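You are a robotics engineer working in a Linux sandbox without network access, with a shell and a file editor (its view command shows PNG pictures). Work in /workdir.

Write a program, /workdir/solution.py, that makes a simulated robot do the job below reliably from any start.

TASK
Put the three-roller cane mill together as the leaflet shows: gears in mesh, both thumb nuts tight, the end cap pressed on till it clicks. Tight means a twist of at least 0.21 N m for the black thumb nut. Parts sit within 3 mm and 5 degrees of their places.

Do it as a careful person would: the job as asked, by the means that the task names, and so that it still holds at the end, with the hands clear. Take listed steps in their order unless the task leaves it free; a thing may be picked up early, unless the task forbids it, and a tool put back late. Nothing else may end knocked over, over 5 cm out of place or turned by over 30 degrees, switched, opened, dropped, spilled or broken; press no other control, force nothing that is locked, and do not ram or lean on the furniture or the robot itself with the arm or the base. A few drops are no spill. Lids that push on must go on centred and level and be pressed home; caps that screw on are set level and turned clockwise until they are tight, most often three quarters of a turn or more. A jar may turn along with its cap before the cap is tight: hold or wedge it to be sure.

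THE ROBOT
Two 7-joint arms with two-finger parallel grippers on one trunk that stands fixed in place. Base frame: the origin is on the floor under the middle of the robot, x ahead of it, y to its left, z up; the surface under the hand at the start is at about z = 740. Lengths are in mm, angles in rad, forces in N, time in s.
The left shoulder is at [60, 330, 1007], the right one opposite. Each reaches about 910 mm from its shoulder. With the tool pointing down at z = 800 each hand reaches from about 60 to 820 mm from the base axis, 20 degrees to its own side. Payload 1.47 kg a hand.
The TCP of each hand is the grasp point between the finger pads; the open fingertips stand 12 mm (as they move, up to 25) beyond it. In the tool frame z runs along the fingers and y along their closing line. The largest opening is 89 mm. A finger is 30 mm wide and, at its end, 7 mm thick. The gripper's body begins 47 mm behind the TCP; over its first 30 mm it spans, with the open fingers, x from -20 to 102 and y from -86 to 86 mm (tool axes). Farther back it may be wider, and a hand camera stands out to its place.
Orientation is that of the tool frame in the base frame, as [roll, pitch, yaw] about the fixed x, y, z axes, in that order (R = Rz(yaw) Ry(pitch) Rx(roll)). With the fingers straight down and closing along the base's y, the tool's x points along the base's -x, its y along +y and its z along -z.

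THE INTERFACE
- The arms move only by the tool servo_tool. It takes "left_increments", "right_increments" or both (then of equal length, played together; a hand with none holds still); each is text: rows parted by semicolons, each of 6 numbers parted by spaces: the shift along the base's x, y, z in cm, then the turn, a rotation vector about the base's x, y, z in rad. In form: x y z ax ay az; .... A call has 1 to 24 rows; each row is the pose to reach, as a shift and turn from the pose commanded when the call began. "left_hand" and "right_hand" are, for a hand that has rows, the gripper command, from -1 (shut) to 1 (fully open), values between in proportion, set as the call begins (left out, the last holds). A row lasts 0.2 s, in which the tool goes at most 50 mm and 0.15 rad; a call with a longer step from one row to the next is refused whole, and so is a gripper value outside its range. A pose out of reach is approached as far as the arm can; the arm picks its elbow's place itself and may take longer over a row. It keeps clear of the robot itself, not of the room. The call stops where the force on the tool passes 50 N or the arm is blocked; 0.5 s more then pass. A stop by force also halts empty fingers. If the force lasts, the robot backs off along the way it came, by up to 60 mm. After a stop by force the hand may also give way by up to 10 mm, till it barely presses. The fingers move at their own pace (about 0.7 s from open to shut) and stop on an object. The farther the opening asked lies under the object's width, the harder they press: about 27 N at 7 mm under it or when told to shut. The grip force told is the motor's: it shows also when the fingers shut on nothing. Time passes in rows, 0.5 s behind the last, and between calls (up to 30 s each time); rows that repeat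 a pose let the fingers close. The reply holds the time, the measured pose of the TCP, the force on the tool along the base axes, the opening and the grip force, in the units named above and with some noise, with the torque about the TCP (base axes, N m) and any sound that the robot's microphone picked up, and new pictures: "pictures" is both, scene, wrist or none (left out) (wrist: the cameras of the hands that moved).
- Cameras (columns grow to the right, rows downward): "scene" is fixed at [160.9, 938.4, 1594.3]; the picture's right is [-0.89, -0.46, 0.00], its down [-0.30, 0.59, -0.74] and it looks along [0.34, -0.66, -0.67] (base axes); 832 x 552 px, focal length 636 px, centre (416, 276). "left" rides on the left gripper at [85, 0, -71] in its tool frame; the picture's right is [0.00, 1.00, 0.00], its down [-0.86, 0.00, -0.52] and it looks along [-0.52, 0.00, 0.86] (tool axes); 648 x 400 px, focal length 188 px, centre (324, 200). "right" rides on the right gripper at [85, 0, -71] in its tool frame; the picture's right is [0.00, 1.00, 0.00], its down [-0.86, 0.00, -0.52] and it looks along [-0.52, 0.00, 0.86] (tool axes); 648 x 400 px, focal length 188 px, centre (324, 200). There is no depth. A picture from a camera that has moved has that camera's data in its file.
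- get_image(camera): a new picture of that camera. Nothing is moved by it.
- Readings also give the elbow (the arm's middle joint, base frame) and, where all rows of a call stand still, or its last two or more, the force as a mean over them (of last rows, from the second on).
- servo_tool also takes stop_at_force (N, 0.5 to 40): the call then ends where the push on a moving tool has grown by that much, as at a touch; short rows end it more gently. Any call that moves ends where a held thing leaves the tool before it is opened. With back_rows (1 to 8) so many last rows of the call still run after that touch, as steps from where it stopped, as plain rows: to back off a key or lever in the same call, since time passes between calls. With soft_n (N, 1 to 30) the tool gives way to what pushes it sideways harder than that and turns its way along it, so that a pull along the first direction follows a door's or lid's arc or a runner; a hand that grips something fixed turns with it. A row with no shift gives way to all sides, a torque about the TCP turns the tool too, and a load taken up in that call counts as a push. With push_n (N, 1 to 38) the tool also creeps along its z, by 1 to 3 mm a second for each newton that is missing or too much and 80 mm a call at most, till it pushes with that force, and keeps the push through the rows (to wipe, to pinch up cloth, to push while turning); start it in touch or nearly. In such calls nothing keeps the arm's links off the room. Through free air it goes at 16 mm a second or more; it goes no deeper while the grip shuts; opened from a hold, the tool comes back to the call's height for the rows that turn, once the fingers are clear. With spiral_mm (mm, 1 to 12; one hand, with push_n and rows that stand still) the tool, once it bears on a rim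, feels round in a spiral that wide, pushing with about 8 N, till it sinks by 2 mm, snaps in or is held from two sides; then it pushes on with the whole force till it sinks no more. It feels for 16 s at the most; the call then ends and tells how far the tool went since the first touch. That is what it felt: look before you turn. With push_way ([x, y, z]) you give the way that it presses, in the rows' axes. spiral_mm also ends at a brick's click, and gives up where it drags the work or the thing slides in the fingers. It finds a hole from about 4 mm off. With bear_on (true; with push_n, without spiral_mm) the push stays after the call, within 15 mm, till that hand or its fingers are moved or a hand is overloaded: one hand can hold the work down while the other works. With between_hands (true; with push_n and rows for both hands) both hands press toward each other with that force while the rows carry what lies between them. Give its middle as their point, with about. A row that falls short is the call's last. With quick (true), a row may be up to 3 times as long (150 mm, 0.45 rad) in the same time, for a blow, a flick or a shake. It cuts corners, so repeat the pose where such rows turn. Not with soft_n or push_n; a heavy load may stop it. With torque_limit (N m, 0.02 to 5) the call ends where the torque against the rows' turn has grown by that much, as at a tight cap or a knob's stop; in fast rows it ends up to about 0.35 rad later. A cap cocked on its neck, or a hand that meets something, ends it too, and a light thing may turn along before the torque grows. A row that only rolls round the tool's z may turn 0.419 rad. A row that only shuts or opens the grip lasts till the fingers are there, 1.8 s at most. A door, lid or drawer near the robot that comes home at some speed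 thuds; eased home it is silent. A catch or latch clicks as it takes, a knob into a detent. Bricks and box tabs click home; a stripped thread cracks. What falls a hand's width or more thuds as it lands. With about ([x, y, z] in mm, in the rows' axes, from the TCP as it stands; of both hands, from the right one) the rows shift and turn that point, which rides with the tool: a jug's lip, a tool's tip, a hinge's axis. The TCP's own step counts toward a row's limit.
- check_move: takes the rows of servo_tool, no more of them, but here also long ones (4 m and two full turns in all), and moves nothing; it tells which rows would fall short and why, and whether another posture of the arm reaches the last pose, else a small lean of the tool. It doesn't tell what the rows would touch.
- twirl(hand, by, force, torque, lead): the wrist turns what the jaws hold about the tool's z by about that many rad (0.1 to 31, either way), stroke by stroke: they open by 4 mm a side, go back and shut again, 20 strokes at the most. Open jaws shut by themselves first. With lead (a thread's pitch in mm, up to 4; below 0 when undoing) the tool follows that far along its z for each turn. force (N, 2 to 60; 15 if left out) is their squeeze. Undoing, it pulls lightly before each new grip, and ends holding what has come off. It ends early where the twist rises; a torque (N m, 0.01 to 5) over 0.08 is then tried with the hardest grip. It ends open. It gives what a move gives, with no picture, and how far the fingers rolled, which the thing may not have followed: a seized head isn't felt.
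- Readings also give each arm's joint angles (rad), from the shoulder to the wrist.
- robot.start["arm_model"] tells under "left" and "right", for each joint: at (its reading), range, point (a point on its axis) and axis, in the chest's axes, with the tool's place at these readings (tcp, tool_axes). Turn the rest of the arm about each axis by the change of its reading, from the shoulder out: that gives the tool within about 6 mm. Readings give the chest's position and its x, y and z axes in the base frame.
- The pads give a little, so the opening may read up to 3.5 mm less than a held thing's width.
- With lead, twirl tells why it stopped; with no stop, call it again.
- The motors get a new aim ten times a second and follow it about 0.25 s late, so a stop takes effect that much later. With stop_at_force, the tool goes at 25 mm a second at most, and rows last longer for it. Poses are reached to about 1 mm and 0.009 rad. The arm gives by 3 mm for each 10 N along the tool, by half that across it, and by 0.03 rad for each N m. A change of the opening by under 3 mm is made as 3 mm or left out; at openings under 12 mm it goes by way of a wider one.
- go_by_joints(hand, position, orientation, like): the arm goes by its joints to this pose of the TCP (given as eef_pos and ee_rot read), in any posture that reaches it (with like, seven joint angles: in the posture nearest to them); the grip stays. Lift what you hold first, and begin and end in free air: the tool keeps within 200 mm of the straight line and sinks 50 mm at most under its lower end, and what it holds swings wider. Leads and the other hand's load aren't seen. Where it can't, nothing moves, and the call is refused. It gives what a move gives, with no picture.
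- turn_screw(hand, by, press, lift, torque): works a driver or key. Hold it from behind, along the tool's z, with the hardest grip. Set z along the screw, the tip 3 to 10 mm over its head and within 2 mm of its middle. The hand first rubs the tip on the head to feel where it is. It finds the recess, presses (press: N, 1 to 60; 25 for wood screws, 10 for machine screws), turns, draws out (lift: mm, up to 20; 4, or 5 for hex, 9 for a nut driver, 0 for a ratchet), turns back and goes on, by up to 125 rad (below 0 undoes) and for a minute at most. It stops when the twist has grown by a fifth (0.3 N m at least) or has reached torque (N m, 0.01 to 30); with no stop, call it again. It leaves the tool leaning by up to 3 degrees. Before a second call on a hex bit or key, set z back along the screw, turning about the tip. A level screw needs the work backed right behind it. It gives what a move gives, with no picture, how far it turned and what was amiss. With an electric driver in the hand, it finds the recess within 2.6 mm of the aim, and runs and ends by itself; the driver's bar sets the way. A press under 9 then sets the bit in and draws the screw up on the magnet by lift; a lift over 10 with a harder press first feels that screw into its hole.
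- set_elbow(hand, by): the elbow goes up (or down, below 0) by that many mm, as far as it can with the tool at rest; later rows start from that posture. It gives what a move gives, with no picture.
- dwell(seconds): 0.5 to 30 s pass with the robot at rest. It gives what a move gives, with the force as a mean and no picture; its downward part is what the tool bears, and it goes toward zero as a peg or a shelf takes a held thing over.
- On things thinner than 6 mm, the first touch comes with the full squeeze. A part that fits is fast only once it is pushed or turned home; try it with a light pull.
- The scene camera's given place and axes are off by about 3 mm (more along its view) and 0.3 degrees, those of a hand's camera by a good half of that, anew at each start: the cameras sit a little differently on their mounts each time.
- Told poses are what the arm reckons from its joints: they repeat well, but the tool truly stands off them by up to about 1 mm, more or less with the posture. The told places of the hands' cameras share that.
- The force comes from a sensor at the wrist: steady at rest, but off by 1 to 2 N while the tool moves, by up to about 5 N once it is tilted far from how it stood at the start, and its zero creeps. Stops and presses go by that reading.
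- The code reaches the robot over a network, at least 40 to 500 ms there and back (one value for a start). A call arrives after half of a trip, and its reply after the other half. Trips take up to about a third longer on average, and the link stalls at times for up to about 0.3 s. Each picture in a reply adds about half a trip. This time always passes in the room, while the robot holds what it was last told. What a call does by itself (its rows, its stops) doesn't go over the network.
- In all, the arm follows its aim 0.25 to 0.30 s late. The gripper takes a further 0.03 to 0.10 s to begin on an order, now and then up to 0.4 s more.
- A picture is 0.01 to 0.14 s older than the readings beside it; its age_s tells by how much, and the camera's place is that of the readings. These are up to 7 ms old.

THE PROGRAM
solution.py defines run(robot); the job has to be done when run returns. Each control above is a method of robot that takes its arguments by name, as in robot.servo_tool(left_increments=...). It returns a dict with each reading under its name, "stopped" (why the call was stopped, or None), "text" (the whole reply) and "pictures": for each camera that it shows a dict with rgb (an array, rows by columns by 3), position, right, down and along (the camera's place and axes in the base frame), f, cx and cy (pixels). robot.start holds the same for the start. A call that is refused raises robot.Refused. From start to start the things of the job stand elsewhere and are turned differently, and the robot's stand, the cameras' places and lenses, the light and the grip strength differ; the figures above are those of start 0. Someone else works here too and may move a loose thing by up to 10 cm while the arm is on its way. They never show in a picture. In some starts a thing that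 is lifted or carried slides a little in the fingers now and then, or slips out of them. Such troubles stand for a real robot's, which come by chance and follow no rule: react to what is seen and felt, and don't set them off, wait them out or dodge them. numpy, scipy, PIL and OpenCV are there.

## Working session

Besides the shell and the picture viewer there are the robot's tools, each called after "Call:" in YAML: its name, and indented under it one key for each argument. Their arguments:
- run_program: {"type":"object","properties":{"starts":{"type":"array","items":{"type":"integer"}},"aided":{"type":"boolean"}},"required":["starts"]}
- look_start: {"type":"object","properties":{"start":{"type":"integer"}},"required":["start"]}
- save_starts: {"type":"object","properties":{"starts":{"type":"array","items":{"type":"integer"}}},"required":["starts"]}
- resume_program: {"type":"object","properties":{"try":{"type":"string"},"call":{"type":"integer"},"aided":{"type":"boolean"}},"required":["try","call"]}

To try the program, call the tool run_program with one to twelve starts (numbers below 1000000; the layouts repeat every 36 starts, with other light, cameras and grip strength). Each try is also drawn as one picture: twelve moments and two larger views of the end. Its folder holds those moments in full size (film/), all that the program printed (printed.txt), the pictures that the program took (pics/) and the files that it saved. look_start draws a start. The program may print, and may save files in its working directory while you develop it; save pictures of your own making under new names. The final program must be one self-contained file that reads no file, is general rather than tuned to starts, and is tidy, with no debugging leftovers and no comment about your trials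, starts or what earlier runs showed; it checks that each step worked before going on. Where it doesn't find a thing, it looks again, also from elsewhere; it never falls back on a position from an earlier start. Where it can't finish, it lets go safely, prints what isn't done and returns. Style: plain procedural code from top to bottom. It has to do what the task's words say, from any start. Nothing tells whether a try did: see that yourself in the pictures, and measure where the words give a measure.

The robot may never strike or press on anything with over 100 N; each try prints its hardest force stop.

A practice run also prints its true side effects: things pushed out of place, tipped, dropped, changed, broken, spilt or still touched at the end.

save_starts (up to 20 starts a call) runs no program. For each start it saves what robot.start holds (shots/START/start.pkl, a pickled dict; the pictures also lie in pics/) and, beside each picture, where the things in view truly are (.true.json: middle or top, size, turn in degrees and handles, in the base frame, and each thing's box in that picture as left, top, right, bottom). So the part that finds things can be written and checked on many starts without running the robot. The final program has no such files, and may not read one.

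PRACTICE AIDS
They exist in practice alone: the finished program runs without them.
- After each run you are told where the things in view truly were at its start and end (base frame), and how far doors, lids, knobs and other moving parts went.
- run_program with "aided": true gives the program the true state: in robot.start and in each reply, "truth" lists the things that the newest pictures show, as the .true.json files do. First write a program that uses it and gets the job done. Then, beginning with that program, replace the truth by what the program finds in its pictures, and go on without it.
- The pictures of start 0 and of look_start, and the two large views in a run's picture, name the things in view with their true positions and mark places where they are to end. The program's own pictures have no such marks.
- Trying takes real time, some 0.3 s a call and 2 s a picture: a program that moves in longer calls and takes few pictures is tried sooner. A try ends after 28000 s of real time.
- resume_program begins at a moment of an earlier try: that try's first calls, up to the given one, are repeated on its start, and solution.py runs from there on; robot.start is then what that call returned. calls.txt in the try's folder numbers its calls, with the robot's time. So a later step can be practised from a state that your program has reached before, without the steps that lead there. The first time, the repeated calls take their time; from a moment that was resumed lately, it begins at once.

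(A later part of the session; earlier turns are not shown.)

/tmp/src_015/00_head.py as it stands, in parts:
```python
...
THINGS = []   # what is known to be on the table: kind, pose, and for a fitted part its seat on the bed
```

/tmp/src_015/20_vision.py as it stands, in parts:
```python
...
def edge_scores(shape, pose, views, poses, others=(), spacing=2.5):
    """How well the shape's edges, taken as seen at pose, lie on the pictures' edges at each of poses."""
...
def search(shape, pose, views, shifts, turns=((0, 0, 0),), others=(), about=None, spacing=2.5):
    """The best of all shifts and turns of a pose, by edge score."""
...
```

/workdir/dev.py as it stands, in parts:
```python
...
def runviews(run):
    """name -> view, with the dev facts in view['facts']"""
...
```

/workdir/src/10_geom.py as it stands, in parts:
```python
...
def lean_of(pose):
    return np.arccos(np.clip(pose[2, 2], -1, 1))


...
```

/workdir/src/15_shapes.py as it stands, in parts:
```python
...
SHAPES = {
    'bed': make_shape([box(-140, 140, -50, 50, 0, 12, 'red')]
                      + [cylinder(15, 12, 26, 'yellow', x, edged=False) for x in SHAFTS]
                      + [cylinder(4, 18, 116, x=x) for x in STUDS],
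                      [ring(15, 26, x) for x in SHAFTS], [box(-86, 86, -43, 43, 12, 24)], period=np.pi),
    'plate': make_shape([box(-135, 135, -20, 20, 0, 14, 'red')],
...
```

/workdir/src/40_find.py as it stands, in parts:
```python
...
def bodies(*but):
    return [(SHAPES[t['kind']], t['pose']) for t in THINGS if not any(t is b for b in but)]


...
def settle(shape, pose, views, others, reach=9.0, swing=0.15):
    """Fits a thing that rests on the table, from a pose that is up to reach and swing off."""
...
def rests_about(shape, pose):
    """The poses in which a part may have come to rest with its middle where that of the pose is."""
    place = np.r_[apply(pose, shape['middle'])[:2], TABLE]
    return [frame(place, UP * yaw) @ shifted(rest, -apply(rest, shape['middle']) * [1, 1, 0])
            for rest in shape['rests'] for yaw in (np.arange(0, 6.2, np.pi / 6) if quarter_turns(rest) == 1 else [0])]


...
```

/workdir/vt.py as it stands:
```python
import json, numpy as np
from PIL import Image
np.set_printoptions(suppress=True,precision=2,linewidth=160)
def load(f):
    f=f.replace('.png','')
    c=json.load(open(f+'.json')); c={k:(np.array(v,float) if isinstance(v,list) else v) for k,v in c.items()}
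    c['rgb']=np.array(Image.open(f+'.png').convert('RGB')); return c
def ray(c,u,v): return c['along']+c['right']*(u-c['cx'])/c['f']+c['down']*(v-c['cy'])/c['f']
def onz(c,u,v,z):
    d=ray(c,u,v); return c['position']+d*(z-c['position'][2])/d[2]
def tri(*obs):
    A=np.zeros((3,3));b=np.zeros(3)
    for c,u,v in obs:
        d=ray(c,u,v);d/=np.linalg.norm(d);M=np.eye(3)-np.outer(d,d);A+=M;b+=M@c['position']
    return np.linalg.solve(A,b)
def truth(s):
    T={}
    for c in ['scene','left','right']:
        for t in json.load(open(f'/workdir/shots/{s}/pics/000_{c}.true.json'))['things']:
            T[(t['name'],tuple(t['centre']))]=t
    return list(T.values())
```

```bash
cd /workdir && cat src/70* src/80*
```

```text
# ---------------------------------------------------------------- keeping track of things

# Where the hands look at the table from: first high up, then lower and from other sides.
LOOKOUTS = [
    [('right', 570, -130, 1060, 0), ('left', 540, 110, 1060, 0), ('left', 600, 400, 1060, 0), ('left', 520, 650, 1060, 0)],
    [('right', 380, -200, 980, 0), ('right', 650, -300, 980, 0), ('right', 640, -40, 980, 0.6), ('left', 360, 60, 980, -0.7),
     ('left', 640, 200, 980, -0.6), ('left', 360, 330, 980, 0), ('left', 690, 450, 980, 0.2), ('left', 370, 640, 980, 0.7),
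     ('left', 600, 700, 980, 0.5)],
]


def survey(lookouts, views=()):
    """Looks over the whole table, and finds what has moved or isn't known."""
    views = list(views)
    for hand, x, y, z, yaw in lookouts:
        make_way(hand)
        poses = [raised(hand, frame((x, y, z), hand_turn(yaw, 0.25)), z + up) for up in range(0, 150, 20)]
        travel(hand, first_free(hand, poses, FULL_OPENING), FULL_OPENING)
        views.append(look(hand))
    for thing in THINGS[:]:
        shape, others = SHAPES[thing['kind']], bodies(thing)
        chosen = best_views(shape, thing['pose'], views, others, 3)
        if thing['kind'] == 'bed':
            fit_mill(chosen)
        elif 'seat' not in thing and chosen:
            thing['pose'] = settle(shape, thing['pose'], chosen, others)
            note('resurvey', thing['kind'], likeness(shape, thing['pose'], chosen, others))  #DEV
            if likeness(shape, thing['pose'], chosen, others) < 0.7 * LEAST_LIKENESS[thing['kind']]:
                forget(thing)
    for kind in SHAPES:
        if lacking(kind):
            find(kind, views)


def review(view):
    """Finds those loose things again that a close view shows to have gone from their places."""
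    gone = []
    for thing in loose():
        if norm((thing['pose'][:3, 3] - view['eye'])[:2]) < 230 and thing['kind'] != 'leaflet':
            match = colour_match(SHAPES[thing['kind']], thing['pose'], [view], bodies(thing))
            if match is not None and match < 0.3: note('review', thing['kind'], match, thing['pose'])  #DEV
            if match is not None and match < 0.1:
                gone.append(thing)
    for thing in gone:
        forget(thing)
        find(thing['kind'], [view])
        if lacking(thing['kind']):
            THINGS.append(thing)


def mill_shape():
    """The bed with the parts that are fitted to it, as one shape; those that turn only hide things."""
    solids, lines = list(SHAPES['bed']['solids']), list(SHAPES['bed']['lines'])
    for thing in fitted():
        shape, firm = SHAPES[thing['kind']], thing['kind'] not in ('gear', 'crank')
        solids += [dict(solid, mid=apply(thing['seat'], solid['mid']), edged=solid['edged'] and firm) for solid in shape['solids']]
        lines += [apply(thing['seat'], line) for line in shape['lines'] if firm]
    return dict(SHAPES['bed'], solids=solids, lines=lines, radius=200)


def move_mill(pose):
    the_bed()['pose'] = pose
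    for thing in fitted():
        thing['pose'] = pose @ thing['seat']


def fit_mill(views):
    """Measures where the mill stands; it is sought farther afield only if it isn't plainly where it was."""
    shape, others = mill_shape(), [(SHAPES[thing['kind']], thing['pose']) for thing in loose()]
    before, best = the_bed()['pose'], (0.25, None)
    for reach, step, swing in ((4.5, 1.5, 0.016), (18, 2, 0.1), (108, 4, 0.25)):
        pose, _ = search(shape, shifted(before, UP * (TABLE - before[2, 3])), views[-2:],
                         shift_grid(steps(reach, step), steps(reach, step)), np.outer(steps(swing, step / 110), UP),
                         others, spacing=1.5 * step)
        pose, share = refine(shape, pose, views, [3, 3, 0.3, 0, 0, 0.02], others)
        best = max(best, (edge_scores(shape, pose, views, [pose], others)[0], pose), key=lambda b: b[0])
        note('mill', pose, 'moved', (pose - before)[:3, 3], 'share', share, 'edges', edge_scores(shape, pose, views, [pose], others)[0])  #DEV
        [dev_draw('mill', view, [(shape, pose)]) for view in views[-1:]]  #DEV
        if best[0] > 0.36:
            break
    if best[1] is None:
        raise RuntimeError('the mill does not look as it should')
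    move_mill(best[1])


def fit_square(roller, views):
    """Measures how a fitted roller's square is turned. Returns how far it stands off its place."""
    shape, others = SQUARES[roller['kind']], bodies(roller)
    views = [view for view in views if seen(view, apply(roller['pose'], ring(4, shape['top'])), others).all()]
    if not views:
        return np.zeros(3)
    pose, _ = search(shape, roller['pose'], views, shift_grid(steps(2, 0.5), steps(2, 0.5)),
                     np.outer(steps(np.pi / 4, 0.05), UP), others, spacing=1.5)
    pose, share = refine(shape, pose, views, [0.5, 0.5, 0.2, 0, 0, 0.05], others, reaches=(1, 1))
    note('square', roller['kind'], roller['seat'][0, 3], np.degrees(wrap(yaw_of(pose), np.pi / 2)), (pose - roller['pose'])[:3, 3], share, edge_scores(shape, pose, views, [pose], others))  #DEV
    dev_draw('square %d' % roller['seat'][0, 3], views[-1], [(shape, pose)], 4, 10)  #DEV
    roller['seat'] = upright(*roller['seat'][:3, 3], yaw_of(pose) - yaw_of(the_bed()['pose']))
    roller['pose'] = the_bed()['pose'] @ roller['seat']
    return (pose - roller['pose'])[:3, 3] * [1, 1, 0]


def fit_held(hand, view, fresh=False):
    """Measures how a part sits in the fingers: sideways when it is freshly gripped, later how far it has slid down."""
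    held, view = ARMS[hand]['held'], dict(view, hand=view['hand'][:1])
    shape, before, others = SHAPES[held['kind']], view['tool'] @ held['grip'], bodies()
    axes = rot(UP * np.arctan2(-view['tool'][0, 1], view['tool'][1, 1]))
    swings = not fresh and (shape['radius'] > 45 or shape['top'] > 50)
    shifts = shift_grid(steps(4, 0.5), [0], axes=axes) if fresh else shift_grid([0], [0], np.arange(-10, 1.1, 0.5))
    pose, _ = search(shape, before, [view], shifts, np.outer(steps(0.08 * swings, 0.01), axes[:, 1]), others,
                     apply(view['tool'], UP * 14))
    spread = [2, 0.4, 0.1] if fresh else [0.6 if swings else 0.15, 0.3, 3]
    spread += [0.004, 0.03 if swings else 0.004, 0.05 * (0 < shape['period'] != np.pi)]
    pose, share = refine(shape, pose, [view], spread, others, axes, before if fresh else None, (1.5, 1.5, 1, 1))
    note('held', 'fresh' * fresh, held['kind'], 'change', (apply(pose, apply(inv(held['grip']), UP * 14)) - apply(view['tool'], UP * 14)) @ axes, np.degrees(rot_vector(pose[:3, :3] @ before[:3, :3].T) @ axes), 'share', share, 'edges', edge_scores(shape, pose, [view], [pose], others)[0])  #DEV
    dev_draw('held', view, [(shape, pose)])  #DEV
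    held['grip'] = inv(view['tool']) @ pose


def fit_seated(thing, view):
    """How far above its seat a fitted part is seen to be."""
    shape, others = SHAPES[thing['kind']], bodies(thing)
    pose, _ = search(shape, thing['pose'], [view], shift_grid([0], [0], np.arange(-2, 16, 0.5)), others=others)
    pose, share = refine(shape, pose, [view], [0.2, 0.2, 2, 0, 0, 0.03 * (shape['period'] > 0)], others, reaches=(1.5, 1, 1))
    note('SEATED', thing['kind'], (pose - thing['pose'])[:3, 3], np.degrees(wrap(yaw_of(pose) - yaw_of(thing['pose']))), 'share', share, 'edges', edge_scores(shape, pose, [view], [pose], others), 'colour', colour_match(shape, pose, [view], others))  #DEV
    dev_draw('seated', view, [(shape, pose)])  #DEV
    return (pose - thing['pose'])[2, 3]


def first_free(hand, poses, opening=None):
    """The first of the poses that a hand can take up in free air."""
    points = np.vstack([laden_cloud(hand), hand_cloud(opening or gap(hand))])
    heights = grown(height_map(), 18) if ARMS[hand]['held'] else wary_heights()
    joints, reached = solve_joints(hand, poses)
    fit = (clearance(points, poses, heights) > 15) & reached & (np.abs(joints[:, 6]) < 2.9)
    if not fit.any():
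        raise RuntimeError('the %s hand gets no view' % hand)
    return poses[fit.argmax()]


def look_from_above(hand, target, height, turn=None, opening=None):
    """A picture with the camera over a target, about height above it, and if it can be with the hand so turned."""
    turns = [hand_turn(outward(hand, target) + aside) for aside in (0, 1.6, -1.6, 2.6)]
    poses = [frame(target + UP * height - turn @ ARMS[hand]['mount'][:3, 3], turn) for turn in [turn] * (turn is not None) + turns]
    poses = [raised(hand, pose, pose[2, 3] + up) for pose in poses for up in range(0, 300, 15)]
    travel(hand, first_free(hand, poses, opening), opening)
    return look(hand)


# ---------------------------------------------------------------- handling parts

def nearest(poses, pose):
    return max(poses, key=lambda one: np.trace(one[:3, :3].T @ pose[:3, :3]))


def locate(thing, views, reach, swing):
    """Fits a loose thing in close views; the last of them has to show it."""
    shape, others = SHAPES[thing['kind']], bodies(thing)
    pose = settle(shape, thing['pose'], views, others, reach, swing)
    note('view', len(views), thing['kind'], pose, (pose - thing['pose'])[:3, 3], 'like', likeness(shape, pose, views[-1:], others), colour_match(shape, pose, views[-1:], others))  #DEV
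    dev_draw('pick', views[-1], [(shape, pose)])  #DEV
    if likeness(shape, pose, views[-1:], others) < 0.6 * LEAST_LIKENESS[thing['kind']]:
        raise RuntimeError('the %s is not where it was' % thing['kind'])
    thing['pose'] = pose


def pick(hand, hold, thing, x):
    """Looks closely at a thing and takes it up."""
    shape = SHAPES[thing['kind']]
    grasp = best_pick(hand, hold, thing, room_maps(height_map(thing)))[1] @ inv(hold['grip'])
    top = apply(thing['pose'], shape['cloud'])[:, 2].max()
    target = np.r_[grasp[:2, 3] if thing['kind'] == 'crank' else apply(thing['pose'], shape['middle'])[:2], top]
    turn = hand_turn(yaw_of(grasp), np.clip(np.arcsin(grasp[2, 0]), 0, 0.7))
    views = [look_from_above(hand, target, 140, turn, hold['width'] + SPARE_OPENING)]
    locate(thing, views, 9, 0.15)
    review(views[0])
    hold = choose_hold(thing, x, [hand])[2]
    if hold is None:
        raise RuntimeError('the %s hand finds no hold on the %s' % (hand, thing['kind']))
    thing['pose'] = best_pick(hand, hold, thing, room_maps(height_map(thing)))[1]
    grasp, width = thing['pose'] @ inv(hold['grip']), hold['width']
    rise = min(50, top + 12 - apply(grasp, hand_cloud(width))[:, 2].min())
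    hold[hand + ' failed'] = hold.get(hand + ' failed', 0) + 2
    move_in(hand, shifted(grasp, UP * rise), width + SPARE_OPENING)
    views.append(look(hand))
    locate(thing, views, 0, 0)
    thing['pose'] = nearest(poses_of(thing), grasp @ hold['grip'])
    grasp = thing['pose'] @ inv(hold['grip'])
    if follow(hand, [shifted(grasp, UP * rise), grasp], 4, stop_at_force=6):
        raise RuntimeError('the fingers met something beside the %s' % thing['kind'])
    follow(hand, [grasp] * 2, opening=width - 9)
    if abs(gap(hand) - width) > 4:
        follow(hand, [grasp] * 2, opening=width + SPARE_OPENING)
        raise RuntimeError('the fingers missed the %s' % thing['kind'])
    hold[hand + ' failed'] -= 2
    forget(thing)
    grip = inv(tool(hand)) @ thing['pose']
    grip[1, 3] = hold['grip'][1, 3]
    ARMS[hand]['held'] = dict(kind=thing['kind'], hold=hold, width=width, grip=grip)
    fit_held(hand, look(hand), fresh=True)
    if follow(hand, [shifted(tool(hand), UP * 12)], 6):
        raise RuntimeError('the %s does not come up' % thing['kind'])


def move_in(hand, goal, opening=None):
    """Goes to a pose close to things: straight if that is clear, else over them."""
    points, start = laden_cloud(hand), tool(hand)
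    shift, turn = (goal - start)[:3, 3], rot_vector(goal[:3, :3] @ start[:3, :3].T)
    if norm(turn) < 0.9 and norm(shift) < 250 and (opening is None or abs(opening - gap(hand)) < 4):
        for via in (frame(start[:3, 3] + shift * [1, 1, 0.5], goal[:3, :3]), frame(start[:3, 3] + shift * [1, 1, 0], goal[:3, :3])):
            path = [frame(start[:3, 3] + (via - start)[:3, 3] * k, rot(turn * k) @ start[:3, :3]) for k in np.linspace(0, 1, 12)]
            if clearance(points, path, grown(height_map(), 8)).min() > 5 and spare_reach(hand, via) > 0:
                if follow(hand, [via, via, goal, goal], 30) or not arrived(hand, goal):
                    raise RuntimeError('the %s arm was stopped on its way' % hand)
                return
    travel(hand, goal, opening)


def let_go(hand, **facts):
    """Opens the fingers and draws them up. Returns the thing that was held."""
    held, ARMS[hand]['held'] = ARMS[hand]['held'], None
    THINGS.append(dict(kind=held['kind'], pose=tool(hand) @ held['grip'], **facts))
    follow(hand, [tool(hand)] * 2, opening=held['width'] + SPARE_OPENING)
    follow(hand, [raised(hand, tool(hand), tool(hand)[2, 3] + 50)], 20)
    return THINGS[-1]


def set_down(hand):
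    """Puts the held part down on a clear spot of the table, and looks how it has come to rest."""
    held = ARMS[hand]['held']
    spot = best_spot(hand, held['hold'], held['kind'], height_map())[1]
    if spot is None:
        raise RuntimeError('there is no room to put the %s down' % held['kind'])
    note('SPOT', held['kind'], spot, spot @ inv(held['grip']))  #DEV
    travel(hand, shifted(spot @ inv(held['hold']['grip']), UP * 20))
    fit_held(hand, look(hand))
    carry_to(hand, shifted(spot, UP * 6))
    carry_to(hand, shifted(spot, -UP * 3), 1.0, stop_at_force=3)
    thing = let_go(hand)
    if lean_of(spot) < 0.8 and not SHAPES[thing['kind']]['period']:
        thing['pose'] = upright(*thing['pose'][:2, 3], TABLE)
    locate(thing, [look_from_above(hand, apply(thing['pose'], SHAPES[thing['kind']]['middle']), 160)], 12, 0.15)


# ---------------------------------------------------------------- fitting parts

def carry_to(hand, pose, step=5.0, **options):
    """Moves the held part to a pose."""
    return follow(hand, [pose @ inv(ARMS[hand]['held']['grip'])], step, **options)


def aim(hand, kind, x):
    """Brings the held part over its seat, measuring both. Returns the seat."""
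    held, keyed = ARMS[hand]['held'], kind in ('gear', 'crank')
    seat, views = best_seat(hand, held['hold'], kind, x, height_map())[1], []
    mate = mate_height(seat)
    for height in (45, 15, 4):
        start = on_square(seat) if keyed else seat
        over = shifted(start, UP * (mate + height - start[2, 3]))
        if height == 45:
            turn = (start @ inv(held['grip']))[:3, :3]
            for aside in (70, -70) if kind == 'plate' else (0,):
                views.append(look_from_above(hand, np.r_[seat[:2, 3], mate] + aside * turn[:, 1], 100, turn))
        elif height == 15:
            move_in(hand, over @ inv(held['grip']))
            views.append(look(hand))
        else:
            carry_to(hand, over)
            return seat
        fit_held(hand, views[-1])
        fit_mill(views)
        seat = nearest(seats_for(kind, x), seat)
        if keyed or kind == 'cap':
            seat = shifted(seat, fit_square(roller_under(seat), views))


def miss(hand, pose):
    """How far the held part is from a pose."""
    return (tool(hand) @ ARMS[hand]['held']['grip'] - pose)[:3, 3]


def push(hand, force, rows=4, **options):
    follow(hand, [tool(hand)] * rows, push_n=force, push_way=[0, 0, -1], **options)


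def feel_in(hand, goal, turns=(0, 0, 0)):
    """Lowers the held part to a pose. Where it sticks it is pushed, then feels round, then takes the next turn."""
    for turn in turns:
        pose = goal @ frame(turn=UP * turn)
        if turn:
            carry_to(hand, shifted(pose, UP * (miss(hand, pose)[2] + 4)), stop_at_force=12)
        carry_to(hand, shifted(pose, -UP * 3), 2.0, stop_at_force=5)
        note('LOWER', ARMS[hand]['held']['kind'], miss(hand, pose))  #DEV
        for options in ({}, dict(spiral_mm=4)):
            stuck = miss(hand, pose)[2]
            if stuck > 3:
                push(hand, 9, **options)
                note('SPIRAL' if options else 'PUSH', miss(hand, pose))  #DEV
                if 3 < miss(hand, pose)[2] < stuck - 1.5:
                    pose = shifted(pose, miss(hand, pose) * [1, 1, 0])
                    carry_to(hand, shifted(pose, -UP * 3), 2.0, stop_at_force=5)
        if 3 < miss(hand, pose)[2] < 12:
            fit_held(hand, look(hand))
        if miss(hand, pose)[2] < 3:
            return shifted(pose, miss(hand, pose) * [1, 1, 0])
    raise RuntimeError('the %s does not go in' % ARMS[hand]['held']['kind'])


def key_on(hand, seat):
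    """Slips a gear or the crank onto its square, turns it to where it belongs and lowers it.

    It is turned a little too far and back, which leaves the square in the middle of its play.
    """
    start = on_square(seat)
    at = feel_in(hand, start, (0, 0.12, -0.12, 0.25, -0.25, 0.45, -0.45, 0.7))
    seat = shifted(seat, (at - start)[:3, 3])
    above = shifted(seat, UP * min(miss(hand, seat)[2] + 3, (start - seat)[2, 3]))
    beyond = np.clip(wrap(yaw_of(seat) - yaw_of(at)), -0.06, 0.06)
    for pose in (above @ frame(turn=UP * beyond), above):
        carry_to(hand, pose, torque_limit=0.5)
    feel_in(hand, seat, (0, 0.1, -0.1, 0.2, -0.2))


def holds_fast(hand):
    """Whether the held part withstands a light pull."""
    before = tool(hand)
    follow(hand, [shifted(before, UP * 12)], 1.0, stop_at_force=10)
    note('PULL', (tool(hand) - before)[:3, 3], NOW['reading'][hand + '_force'])  #DEV
    return (tool(hand) - before)[2, 3] < 3


def press_on(hand, seat):
    """Presses the cap onto its pin till it clicks."""
    for force in (16, 24, 32):
        carry_to(hand, seat, 1.5, stop_at_force=4)
        note('CAP touch', miss(hand, seat))  #DEV
        if miss(hand, seat)[2] > 4.5:
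            push(hand, 9, spiral_mm=4)
            note('CAP spiral', miss(hand, seat))  #DEV
        clicked = 'heard' in NOW['reading']
        if miss(hand, seat)[2] < 4.5:
            seat = shifted(seat, miss(hand, seat) * [1, 1, 0])
            push(hand, force, 10)
            note('CAP push', miss(hand, seat))  #DEV
            clicked = clicked or 'heard' in NOW['reading']
        push(hand, 4)
        if holds_fast(hand):
            return
    raise RuntimeError('the cap does not click on')


def screw_on(hand, seat):
    """Starts a thumb nut on its stud, which shows by a pull, and turns it tight."""
    axes = tool(hand)[:3, :3] * [[1], [1], [0]]
    for offset in ((0, 0), (-1.7, 0), (1.7, 0), (0, 1.7), (0, -1.7), (-3.4, 0), (3.4, 0)):
        aimed = shifted(seat, axes[:, :2] @ offset)
        carry_to(hand, shifted(aimed, UP * 12))
        carry_to(hand, aimed, 1.0, stop_at_force=4)
        start, axis = tool(hand), seat[:3, 3] + miss(hand, seat)
        note('NUT touch', miss(hand, seat))  #DEV
        follow(hand, [turned(start, -UP * a, axis) for a in np.linspace(0.1, FIRST_TURN, 15)], push_n=5, torque_limit=0.3)
        note('NUT turned', miss(hand, seat), NOW['reading'][hand + '_force'])  #DEV
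        if holds_fast(hand):
            break
    else:
        raise RuntimeError('the nut does not take its thread')
    push(hand, 2)
    for _ in range(5):
        act('twirl', hand=hand, by=25, force=15, torque=0.3, lead=1.1)
        note('TWIRL', tool(hand), miss(hand, seat), gap(hand), NOW['reading']['stopped'], extra_text())  #DEV
        if NOW['reading']['stopped']:
            break


FITTERS = {'nut': screw_on, 'gear': key_on, 'crank': key_on, 'cap': press_on}


def open_seats(step):
    """Those parts of a step of the leaflet that are not fitted yet."""
    return [(kind, x) for kind, x in step if not any(t['kind'] == kind and abs(t['seat'][0, 3] - x) < 9 for t in fitted())]


def fit_part(hand, kind, x):
    """Fits the held part to its seat, lets it go and looks at it."""
    seat = aim(hand, kind, x)
    FITTERS.get(kind, feel_in)(hand, seat)
    thing = let_go(hand, seat=inv(the_bed()['pose']) @ seat)
    if kind == 'gear':
        roller_under(seat)['seat'][:3, :3] = thing['seat'][:3, :3]
    move_mill(the_bed()['pose'])
    fit_seated(thing, look(hand))


def advance(step):
    """Takes the handiest of the parts that a step still needs, and fits it or puts it where that can be done."""
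    wanted = dict(open_seats(step)[::-1])
    if 'gear' in wanted:
        seat = seats_for('gear', wanted['gear'])[0]
        make_way(builder())
        views = [look_from_above(builder(), seat[:3, 3], 130)]
        fit_mill(views)
        fit_square(roller_under(seat), views)
    cost, hand, hold, thing = np.inf, None, None, None
    for one in sorted(loose(), key=lambda t: quarter_turns(t['pose'])):
        plan = choose_hold(one, wanted[one['kind']], limit=cost) if one['kind'] in wanted else (np.inf,)
        if plan[0] < cost:
            cost, hand, hold, thing = *plan, one
    if thing is None:
        raise RuntimeError('no %s is found that a hand can take' % ' or '.join(wanted))
    kind, x = thing['kind'], wanted[thing['kind']]
    note('STEP', kind, x, 'cost', cost, hand, hold['cost'], thing['pose'])  #DEV
    make_way(hand)
    pick(hand, hold, thing, x)
    if best_seat(hand, ARMS[hand]['held']['hold'], kind, x, height_map())[0] < np.inf:
        fit_part(hand, kind, x)
    else:
        set_down(hand)


def recover():
    """Gets the hands free and clear after a mishap."""
    for hand in HANDS:
        held = ARMS[hand]['held']
        if held and not holding(hand):
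            ARMS[hand]['held'] = None
            follow(hand, [tool(hand)] * 2, opening=held['width'] + SPARE_OPENING)
        if tool(hand)[2, 3] < 980:
            stuck = follow(hand, [raised(hand, tool(hand), tool(hand)[2, 3] + 30)], 5, stop_at_force=12)
            if stuck and holding(hand):
                let_go(hand)
        if holding(hand):
            make_way(hand)
            set_down(hand)


def assemble():
    """Works through the leaflet's steps, and gives up at one that keeps going wrong."""
    for step in STEPS:
        troubles, upset = 0, False
        for _ in range(24):
            if not open_seats(step) or troubles > 7:
                break
            dev_state()  #DEV
            if len(fitted()) >= NOW.get('upto', 99): return  #DEV
            try:
                if upset:
                    recover()
                    survey(LOOKOUTS[(troubles - 1) % 2])
                    upset = False
                advance(step)
            except (RuntimeError, NOW['robot'].Refused) as trouble:
                note('TROUBLE', trouble)  #DEV
                print('Trying again:', trouble)
                troubles, upset = troubles + 1, True
        if open_seats(step):
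            return
    dev_state()  #DEV
    for hand in HANDS:
        park(hand)


def run(robot):
    NOW.update(robot=robot, reading=robot.start)
    for hand in HANDS:
        learn_arm(hand, robot.start)
        calibrate(hand, robot.start)
    survey(LOOKOUTS[0], [make_view(robot.start['pictures'][hand], hand, gap(hand)) for hand in HANDS])
    NOW['table'], bed = table_extent(), the_bed()
    bed['pose'] = nearest(alike(bed['pose'], np.pi), upright(0, 0, 0, -np.pi / 2))
    assemble()
```

```bash
cd /workdir && cat dev.py t.py chaos_data.py tfind.py resume.py sub.py lg; cat /tmp/chaos.py; ls runs | tail -40; ls shots | head -50
```

```text
# offline harness: loads the program's sources
import os
os.environ['OMP_NUM_THREADS']=os.environ['OPENBLAS_NUM_THREADS']='1'
import glob,pickle,json,time,sys
from vt import load,truth
for _f in sorted(glob.glob('/workdir/src/*.py')): exec(compile(open(_f).read(),_f,'exec'))
np.set_printoptions(suppress=True,precision=2,linewidth=170)
KIND={'red mill bed':'bed','pale short roller':'pale roller','dark long roller':'dark roller','brass bush':'bush','yellow gear':'gear','aluminium pillar':'pillar','red bridge plate':'plate','mill crank':'crank','black thumb nut':'nut','green end cap':'cap','wooden rest block':'block'}
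def setup(s):
    st=pickle.load(open(f'/workdir/shots/{s}/start.pkl','rb'))
    for h in HANDS: ARMS[h]={}; calibrate(h,st)
    return st
def pview(f,op=88.8):
    return make_view(load(f),'left' if 'left' in f.split('/')[-1] else 'right',op)
def draw(view,bodies,zoom=3,pad=12,full=False):
    P=[project(view,outline(s,p,view)[0]) for s,p in bodies]; P=np.vstack(P+[np.zeros((0,2))])
    if full or not len(P): lo,hi=np.array([0,0]),view['size']
    else: lo=np.maximum(P.min(0)-pad,0).astype(int);hi=np.minimum(P.max(0)+pad,view['size']).astype(int)
    im=(255*(np.clip(view['image'][lo[1]:hi[1],lo[0]:hi[0]],0,255)/255)**.75).astype(np.uint8); z=min(zoom,1300/im.shape[1]); im=cv2.resize(im,None,fx=z,fy=z,interpolation=cv2.INTER_CUBIC)
    for p in P: 
        q=np.round((p-lo+.5)*z-.5).astype(int); im[max(q[1],0):q[1]+(2 if z>2.5 else 1),max(q[0],0):q[0]+(2 if z>2.5 else 1)]=(0,255,255)
    return im
def sheet(ims,f='v/m.png',W=1500):
    x=y=h=0;pl=[]
    for i in ims:
        if x+i.shape[1]>W: x=0;y+=h;h=0
        pl.append((x,y));x+=i.shape[1];h=max(h,i.shape[0])
    S=np.zeros((y+h,W,3),np.uint8)
    for i,(x,y) in zip(ims,pl): S[y:y+i.shape[0],x:x+i.shape[1]]=i
    cv2.imwrite(f,S[...,::-1])
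def ortho(view,z=TABLE,res=1.5,x=(150,1000),y=(-450,900)):
    X,Y=np.meshgrid(np.arange(*x,res),np.arange(*y,res),indexing='ij')
    return sample(view['image'],project(view,np.dstack([X,Y,X*0+z])))
def true_things(s,T=None):
    out=[]
    for t in (T or truth(s)):
        k=KIND[t['name']]; c=np.array(t['centre'],float); y=np.radians(t['yaw'])
        if k=='crank': p=upright(*c,y)@frame(turn=(0,np.radians(t['tilt']),0))@frame((-58,0,-31))
        elif t['tilt']>45: p=None
        else: p=upright(c[0],c[1],t['foot_top_z'][0],y)
        out.append(dict(kind=k,pose=p,centre=c,yaw=y,tilt=t['tilt']))
    return out
def runviews(run):
    """name -> view, with the dev facts in view['facts']"""
    d=glob.glob(f'/workdir/runs/{run}*')[0] if not os.path.isdir(f'/workdir/runs/{run}') else f'/workdir/runs/{run}'
    facts=[]
    with open(d+'/views.pkl','rb') as f:
        while True:
            try: facts.append(pickle.load(f))
            except EOFError: break
    pics=[p for p in sorted(glob.glob(d+'/pics/*.png'),key=lambda p:int(p.split('/')[-1].split('_')[0])) if '/000_' not in p and 'scene' not in p]
    out={}
    for a,p in zip(facts,pics[len(pics)-len(facts):]):
        h=a['hand']; ARMS.setdefault(h,{}).update({'mount':a['mount'],'mount error':a['error']})
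        v=make_view(load(p),h,a['opening']); v['name']=a['name']; v['facts']=a; v['file']=p
        if a['held']: v['hand'].append((SHAPES[a['held']['kind']],v['tool']@a['held']['grip']))
        out[int(a['name'].split('_')[0])]=v
    return out
def crop(v,box,z=4,g=.6):
    im=cv2.imread(v['file'])[...,::-1][box[1]:box[3],box[0]:box[2]]
    return cv2.resize((255*(im/255)**g).astype(np.uint8),None,fx=z,fy=z,interpolation=cv2.INTER_CUBIC)
def samp(lines,counts=None):
    if counts is None: counts=[max(2,int(norm(np.diff(l,axis=0),axis=1).sum()/1.0)) for l in lines]
    P,W=zip(*[along_lines([l],norm(np.diff(l,axis=0),axis=1).sum()/n) for l,n in zip(lines,counts)])
    return np.vstack(P),np.vstack(W),counts
def gfit2(build,par,sig,items,rng=(4,3,3,2,2,1.5,1.5,1),zoom=4,show=True):
    """items: (views,pose,psig[,others]); build(D,k)->(solids,lines)"""
    names=list(par); n=len(names)
    x0=np.r_[[par[k] for k in names],np.zeros(6*len(items))]
    s=np.r_[[sig.get(k,sig['*']) for k in names],np.concatenate([i[2] for i in items])]+1e-6; x=x0.copy()
    def geo(x,k,v,counts=None):
        D=dict(zip(names,x[:n])); so,ex=build(D,k); p=x[n+6*k:n+6*k+6]; T=items[k][1]@frame(p[:3],p[3:])
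        if 'cam' in v:
            e=np.array([D.get(v['cam']+a,0)+D.get('c'+a,0) for a in ('x','y','z','rx','ry','rz')])
            T=v['pose']@inv(frame(e[:3],np.radians(e[3:])))@v['back']@T
        eye=apply(inv(T),v['eye']); L=[l for q in so if q['edged'] for l in solid_lines(q,eye)]+ex
        P,W,counts=samp(L,counts); return apply(T,P),W@T[:3,:3].T,counts,so,T
    for r in rng:
        A=[];b=[];ww=[];keep=[]
        for k,it in enumerate(items):
          for v in it[0]:
            P,W,counts,so,T=geo(x,k,v); uv=project(v,P); N=normals(v,P,W)
            ok=~hidden(P,v['eye'],[(dict(solids=so,middle=np.zeros(3),radius=400),T)],-.2)&in_picture(v,uv,6)&~hidden(P,v['eye'],v['hand'][:it[4] if len(it)>4 else 1]+(it[3] if len(it)>3 else []),1)
            d,w=edge_offsets(v,uv,N,r); w=w*ok
            J=np.zeros((len(P),len(x)))
            for j in list(range(n))+list(range(n+6*k,n+6*k+6)):
                if s[j]>1e-5:
                    xx=x.copy(); e=s[j]*.01; xx[j]+=e; J[:,j]=((project(v,geo(xx,k,v,counts)[0])-uv)*N).sum(1)/e
            m=w>0; A.append(J[m]);b.append(d[m]);ww.append(w[m]); keep.append((v,uv[ok],w[ok]))
        A=np.vstack(A);b=np.concatenate(b);w=np.concatenate(ww)/4
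        H=A.T@(A*w[:,None])+np.diag(1/s**2); x=x+np.linalg.solve(H,A.T@(w*b)+(x0-x)/s**2)
    sd=np.sqrt(np.diag(inv(H)))
    print(' '.join(f'{k}={x[j]:.2f}({sd[j]:.2f})' for j,k in enumerate(names)),'rms',np.sqrt((w*b*b).sum()/w.sum()).round(2))
    if show:
        for k in range(len(items)): print('  ',k,x[n+6*k:n+6*k+3].round(2),np.degrees(x[n+6*k+3:n+6*k+6]).round(2))
    ims=[]
    for v,uv,w in keep:
        if not len(uv): continue
        lo=np.maximum(uv.min(0)-10,0).astype(int);hi=np.minimum(uv.max(0)+10,v['size']).astype(int)
        z=min(zoom,740/(hi-lo)[0]); im=crop(v,(*lo,*hi),z,.7)
        for p,q in zip(uv[::2],w[::2]): cv2.circle(im,tuple(np.round((p-lo+.5)*z-.5).astype(int)),1,(0,255,255) if q>.3 else (255,0,255),-1)
        ims.append(im)
    return ims
fmt=_fmt
if os.path.exists('/workdir/v/m.png'): os.remove('/workdir/v/m.png')
from chaos_data import *
ims=[]
for s in (0,3,5,12):
    V,D=drops(f'016_start{s}')
    for d in D:
        k=d['kind']
        if k not in('bush','nut') : continue
        sh=SHAPES[k]; c=np.array(d['truth'][0]); 
        THINGS[:]=[t for t in d['views'][0]['facts']['things'] if 'fake' not in t]; others=bodies()
        line='%d %s %3d'%(s,k,d['truth'][1])
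        for views in (d['views'][:1],d['views']):
            t0=time.time(); best={}
            for p in rests_about(sh,frame(c+[2,-2,0])@frame(-sh['middle'])):
                q=settle(sh,p,views,others,6,0.26); e=edge_scores(sh,q,views,[q],others)[0]; key=round(np.degrees(lean_of(p)))
                if e>best.get(key,(0,))[0]: best[key]=(e,q)
            line+=' | '+' '.join('%d:%.2f'%(a,b[0]) for a,b in best.items())
        q=max(best.values(),key=lambda b:b[0])[1]
        print(line,'err',(apply(q,sh['middle'])-c).round(1),'%.1fs'%(time.time()-t0))
        if d['truth'][1]>0: ims.append(draw(views[-1],[(sh,q)],4,8))
sheet(ims)
from dev import *
import re
def drops(run):
    V=runviews(run); out=[]
    for l in open(f'runs/{run}/log.txt'):
        m=re.search(r'#(\d+) DROP (\w+) \S+ \S+ (\[.*?\]) (\[.*\])',l)
        if m:
            n=int(m.group(1)); T=eval(m.group(4)); ks=[k for k in sorted(V) if k>n][:2]
            out.append(dict(kind=m.group(2),spot=np.array(eval(m.group(3))),truth=T[0] if T else None,first=V[n],views=[V[k] for k in ks] if T else [],run=run))
    return V,out
from dev import *
import dev
S=[int(a) for a in sys.argv[2:]]
for s in S:
    d=glob.glob(f'runs/{sys.argv[1]}_start{s}')[0]
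    if os.path.exists(d+'/views.pkl'):
        F=runviews(d[5:])
    else: setup(s)
    THINGS.clear(); dev._LOG.clear(); t0=time.time()
    V=[pview(f) for f in sorted(glob.glob(f'runs/{sys.argv[1]}_start{s}/pics/*t.png'))[:8]]
    for k in SHAPES: find(k,V)
    TT=true_things(s%36); msg=[]
    for t in THINGS:
        c=apply(t['pose'],SHAPES[t['kind']]['middle']); d=[norm((u['centre']-c)[:2]) for u in TT if u['kind']==t['kind']]
        msg.append('%s %.2f%s'%(t['kind'][:4],t['score'],'' if not d or min(d)<3 else '(%.0f!)'%min(d)))
    print(s,'%.0fs'%(time.time()-t0),' '.join(msg),'MISSING' if any(lacking(k) for k in SHAPES) else '',[k for k in SHAPES if lacking(k)])
    if len(S)==1:
        print('\n'.join(dev._LOG)); sheet([draw(v,[(SHAPES[t['kind']],t['pose']) for t in THINGS],zoom=1.15,full=True) for v in V[2:]])
# resume.py RUN:CALL ... [extra.py]: builds a solution.py that goes on from saved states
import sys,base64,zlib,glob,os,subprocess
B=[]
for a in sys.argv[1:]:
    if ':' in a:
        r,c=a.split(':'); B.append(base64.b64encode(zlib.compress(open(f'runs/{r}/state_{int(c):03d}.pkl','rb').read())).decode())
t=f'''
def restore(robot):
    import base64, zlib
    S = [_pickle.loads(zlib.decompress(base64.b64decode(b))) for b in {B!r}]
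    eye = {{h: np.array(robot.start['pictures'][h]['position']) for h in robot.start.get('pictures', {{}}) if h in HANDS}}
    def off(s):
        if 'left_eef_pos' in robot.start: return sum(norm(np.array(s[3][h + '_eef_pos']) - robot.start[h + '_eef_pos']) for h in HANDS)
        return sum(norm((tool_pose(s[3], h) @ s[1][h]['mount'])[:3, 3] - eye[h]) for h in eye)
    k = int(np.argmin([off(s) for s in S])); a, b, c, r = S[k][:4]
    THINGS[:] = a; ARMS.update(b); NOW.update(robot=robot, reading=r, calls=c, mode=k); NOW['table'] = table_extent(); NOW.update(S[k][4] if len(S[k]) > 4 else {{}})
    for t in fitted(): t['seat'][2, 3] = SEAT_HEIGHTS[t['kind']]
def run(robot):
    restore(robot)
    assemble()
'''
for a in sys.argv[1:]:
    if a.endswith('.py'): t+=open(a).read()
    if a.isdigit(): t+=f"NOW['upto'] = {a}\n"
open('/tmp/extra.py','w').write(t); subprocess.run(['./build.sh','dev','/tmp/extra.py'])
def sub(f,a,b):
    import glob
    f=glob.glob(f'/workdir/src/{f}*')[0]
    s=open(f).read(); assert s.count(a)==1,(f,a,s.count(a)); open(f,'w').write(s.replace(a,b))
def between(f, a, b, new):
    import glob
    p=glob.glob(f'/workdir/src/{f}*')[0]; s=open(p).read()
    assert s.count(a)>=1,(f,a)
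    i=s.index(a); j=s.index(b,i) if b else len(s)
    open(p,'w').write(s[:i]+new+s[j:])
#!/bin/bash
# lg RUN [pattern] [width]
grep -E "${2:-.}" runs/$1*/log.txt | sed 's/stopped in row \([0-9]*\)[^:]*: the force on the tool changed[^|]*/TOUCH\1/; s/ q \[[^]]*\]//; s/  follow left/L/; s/  follow right/R/; s/, /,/g' | cut -c1-${3:-200}

def true_list(hand='left'):
    r = NOW['robot'].get_image(camera=hand); NOW['calls'] += 1
    dev_view(dict(name='%03d_%s' % (NOW['calls'], hand)), hand)
    with open('truth_%03d.pkl' % NOW['calls'], 'wb') as f: _pickle.dump(r['truth'], f)
    return r['truth']
NAMES = {'bush': 'brass bush', 'pillar': 'aluminium pillar', 'crank': 'mill crank', 'nut': 'black thumb nut', 'cap': 'green end cap'}
def assemble():
    rng = np.random.default_rng(int(the_bed()['pose'][0, 3]))
    todo = [t for t in loose() if t['kind'] in NAMES]
    todo.sort(key=lambda t: -t['pose'][1, 3])
    done = []
    for thing in todo:
        kind = thing['kind']
        try:
            rooms = room_maps(height_map(thing))
            c, hand, hold = min(((best_pick(h, k, thing, rooms)[0] + k['cost'], h, k) for h in HANDS for k in HOLDS[kind][:4]), key=lambda p: p[0])
            if c > 20: continue
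            make_way(hand)
            global choose_hold
            choose_hold = lambda *a, **k: (0, hand, hold)
            pick(hand, hold, thing, 0)
            heights = height_map(); rooms = room_maps(heights)
            tilt, up = rng.choice([1.1, 1.1, 0.9]), rng.choice([50, 90, 130])
            turn = (0, 0, 0)
            for spot in clear_spots(hand, 60, heights):
                poses = [frame(spot + UP * up, hand_turn(a, tilt) @ rot(UP * (1.2 if kind == 'crank' else 0))) for a in np.arange(0, 6.28, 0.26)]
                if kind == 'crank': poses = [shifted(p, UP * 60) for p in poses]
                joints, ok = solve_joints(hand, poses)
                ok &= (np.abs(joints[:, 6]) < 2.6) & (np.abs(joints[:, 4]) < 1.3) & (clearance(laden_cloud(hand), poses, rooms[3]) > 10)
                if ok.any(): break
            goal = poses[np.argmin(np.where(ok, np.abs(joints[:, 4]), 9))]
            travel(hand, goal)
            ARMS[hand]['held'] = None
            follow(hand, [tool(hand)] * 8, opening=70)
            look_from_above(hand, spot, 200, None, 70)
            T = [t for t in true_list(hand) if t['name'] == NAMES[kind] and not any(norm(np.array(t['centre'][:2]) - apply(o['pose'], SHAPES[o['kind']]['middle'])[:2]) < 12 for o in THINGS if o['kind'] == kind)]
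            note('DROP', kind, tilt, up, spot, [(t['centre'], t['tilt'], t['yaw']) for t in T])
            if T:
                c = np.array(T[0]['centre'], float)
                THINGS.append(dict(kind=kind, pose=shifted(np.eye(4), np.r_[c[:2], TABLE] - SHAPES[kind]['middle'] * [1, 1, 0]), fake=True))
                h = min(HANDS, key=lambda h: norm(ARMS[h]['shoulder'] - c))
                make_way(h)
                look_from_above(h, c, 150, None, 50)
                follow(h, [raised(h, shifted(tool(h), (c - tool(h)[:3, 3]) * [1, 1, 0]), max(tool(h)[2, 3] - 20, 800 if kind not in ('crank', 'pillar') else 850))], 30)
                true_list(h)
        except (RuntimeError, NOW['robot'].Refused) as e:
            note('TROUBLE', e)
            try: recover()
            except RuntimeError as e: note('TROUBLE2', e)
    for hand, x, y, z, yaw in LOOKOUTS[0]:
        make_way(hand)
        poses = [raised(hand, frame((x, y, z), hand_turn(yaw, 0.25)), z + up) for up in range(0, 150, 20)]
        travel(hand, first_free(hand, poses, FULL_OPENING), FULL_OPENING)
        true_list(hand)
    THINGS[:] = [t for t in THINGS if 'fake' not in t]
    dev_state()
    follow('left', [tool('left')] * 2)
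005_start11
005_start2
005_start3
005_start4
005_start5
005_start6
005_start7
005_start8
005_start9
006_start20
006_start4
007_start0
007_start3
007_start5
007_start7
008_start0
008_start3
008_start5
008_start7
009_start0
010_start3
011_start0
011_start3
011_start5
011_start7
012_start3
013_start3
014_start7
015_start10
015_start11
015_start12
015_start2
015_start4
015_start6
015_start8
015_start9
016_start0
016_start12
016_start3
016_start5
0
1
10
11
12
13
14
15
16
17
18
19
2
20
21
22
23
24
25
26
27
28
29
3
30
31
32
33
34
35
4
5
6
7
8
9
```

```bash
cd /workdir && cat > t.py <<'EOF'
from dev import *
import re
for s in (8,12,2,9):
    V=runviews(f'015_start{s}')
    L=[l for l in open(f'runs/015_start{s}/log.txt') if re.search(r'view',l)]
    ks=sorted(V)
    for i,k in enumerate(ks[:-2]):
        h=V[ks[i+2]]['facts']['held']
        if h and not V[ks[i+1]]['facts']['held'] and h['kind'] in('bush','nut','cap'):
            kind=h['kind']; sh=SHAPES[kind]; views=[V[k],V[ks[i+1]]]
            T=V[ks[i+1]]['facts']['things']; th=min([t for t in T if t['kind']==kind and 'seat' not in t],key=lambda t:norm(t['pose'][:2,3]-views[1]['tool'][:2,3]))
            THINGS[:]=[t for t in T if t is not th]; others=bodies()
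            line='%d %s'%(s,kind)
            for vs in (views[:1],views):
                t0=time.time(); best={}
                for p in rests_about(sh,th['pose']):
                    q=settle(sh,p,vs,others,6,0.26); e=edge_scores(sh,q,vs,[q],others)[0]; key=round(np.degrees(lean_of(p)))
                    if e>best.get(key,(0,))[0]: best[key]=(e,q)
                line+=' | '+' '.join('%d:%.2f'%(a,b[0]) for a,b in best.items())
            print(line,'%.1fs'%(time.time()-t0))
EOF
python t.py
```

```text
8 bush | 0:0.72 70:0.21 90:0.19 180:0.34 | 0:0.67 70:0.29 90:0.17 180:0.34 3.5s
8 bush | 0:0.72 70:0.22 90:0.17 180:0.33 | 0:0.69 70:0.31 90:0.20 180:0.32 3.6s
8 bush | 0:0.67 70:0.18 90:0.19 180:0.27 | 0:0.68 70:0.31 90:0.19 180:0.33 3.5s
8 nut | 0:0.67 90:0.10 180:0.44 | 0:0.61 90:0.19 180:0.40 1.2s
12 bush | 0:0.72 70:0.23 90:0.19 180:0.34 | 0:0.68 70:0.32 90:0.19 180:0.34 3.5s
12 bush | 0:0.70 70:0.22 90:0.17 180:0.35 | 0:0.68 70:0.33 90:0.18 180:0.34 3.5s
12 bush | 0:0.75 70:0.18 90:0.22 180:0.50 | 0:0.76 70:0.35 90:0.23 180:0.41 3.3s
12 nut | 0:0.67 90:0.10 180:0.48 | 0:0.63 90:0.22 180:0.37 1.0s
12 nut | 0:0.66 90:0.10 180:0.43 | 0:0.58 90:0.19 180:0.38 1.2s
12 nut | 0:0.75 90:0.16 180:0.48 | 0:0.63 90:0.18 180:0.43 1.1s
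12 nut | 0:0.68 90:0.09 180:0.44 | 0:0.63 90:0.21 180:0.42 1.1s
12 cap | 0:0.79 90:0.19 180:0.54 | 0:0.75 90:0.38 180:0.60 0.8s
12 cap | 0:0.73 90:0.20 180:0.51 | 0:0.73 90:0.38 180:0.57 0.8s
```

```bash
cd /workdir && ls runs | head -60 | tr '\n' ' '; timeout 500 python tfind.py 015 2 4 6 9 10 11
```

```text
003_start0 004_start0 005_start0 005_start1 005_start10 005_start11 005_start2 005_start3 005_start4 005_start5 005_start6 005_start7 005_start8 005_start9 006_start20 006_start4 007_start0 007_start3 007_start5 007_start7 008_start0 008_start3 008_start5 008_start7 009_start0 010_start3 011_start0 011_start3 011_start5 011_start7 012_start3 013_start3 014_start7 015_start10 015_start11 015_start12 015_start2 015_start4 015_start6 015_start8 015_start9 016_start0 016_start12 016_start3 016_start5 2 20s bed 0.73 plat 0.86 leaf 0.39 rack 0.74 dark 0.53 pale 0.46 pale 0.44 bloc 0.60 cran 0.49 gear 0.59 gear 0.56 gear 0.55 bush 0.78 bush 0.77 bush 0.77 nut 0.85 nut 0.85 cap 0.81 pill 0.48 pill 0.46  []
4 26s bed 0.71 plat 0.78(3!) leaf 0.64 rack 0.69 dark 0.54 pale 0.55(4!) pale 0.42(3!) bloc 0.60 cran 0.46 gear 0.48(3!) gear 0.48 gear 0.41 bush 0.84 bush 0.82 bush 0.75(3!) nut 0.72 nut 0.72 cap 0.80 pill 0.44(4!) MISSING ['pillar']
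6 20s bed 0.67 plat 0.84 leaf 0.64 rack 0.60 dark 0.53 pale 0.41 cran 0.51 gear 0.49 gear 0.49 gear 0.47 bush 0.83 bush 0.81 bush 0.74 nut 0.73 nut 0.71 cap 0.79 pill 0.55 pill 0.42 MISSING ['pale roller', 'block']
9 22s bed 0.72 plat 0.84 leaf 0.63 rack 0.69 dark 0.59 pale 0.46 pale 0.45 bloc 0.61 cran 0.60 gear 0.45 gear 0.45 gear 0.43 bush 0.80 bush 0.80 nut 0.75 nut 0.68 cap 0.82 pill 0.46 pill 0.44 MISSING ['bush']
10 18s bed 0.69 plat 0.74 leaf 0.50 rack 0.66 dark 0.41(3!) pale 0.43 pale 0.42 cran 0.53 gear 0.47 gear 0.46 gear 0.41 bush 0.74 bush 0.73 bush 0.57 nut 0.82 nut 0.65 cap 0.80 pill 0.43 pill 0.41 MISSING ['block']
11 19s bed 0.69 plat 0.81 rack 0.70 dark 0.55 pale 0.49(4!) bloc 0.63 cran 0.44 gear 0.41 gear 0.39 gear 0.30 bush 0.78 bush 0.77 bush 0.69 nut 0.81 nut 0.75 cap 0.80 pill 0.51(3!) pill 0.46(222!) MISSING ['leaflet', 'pale roller']
```

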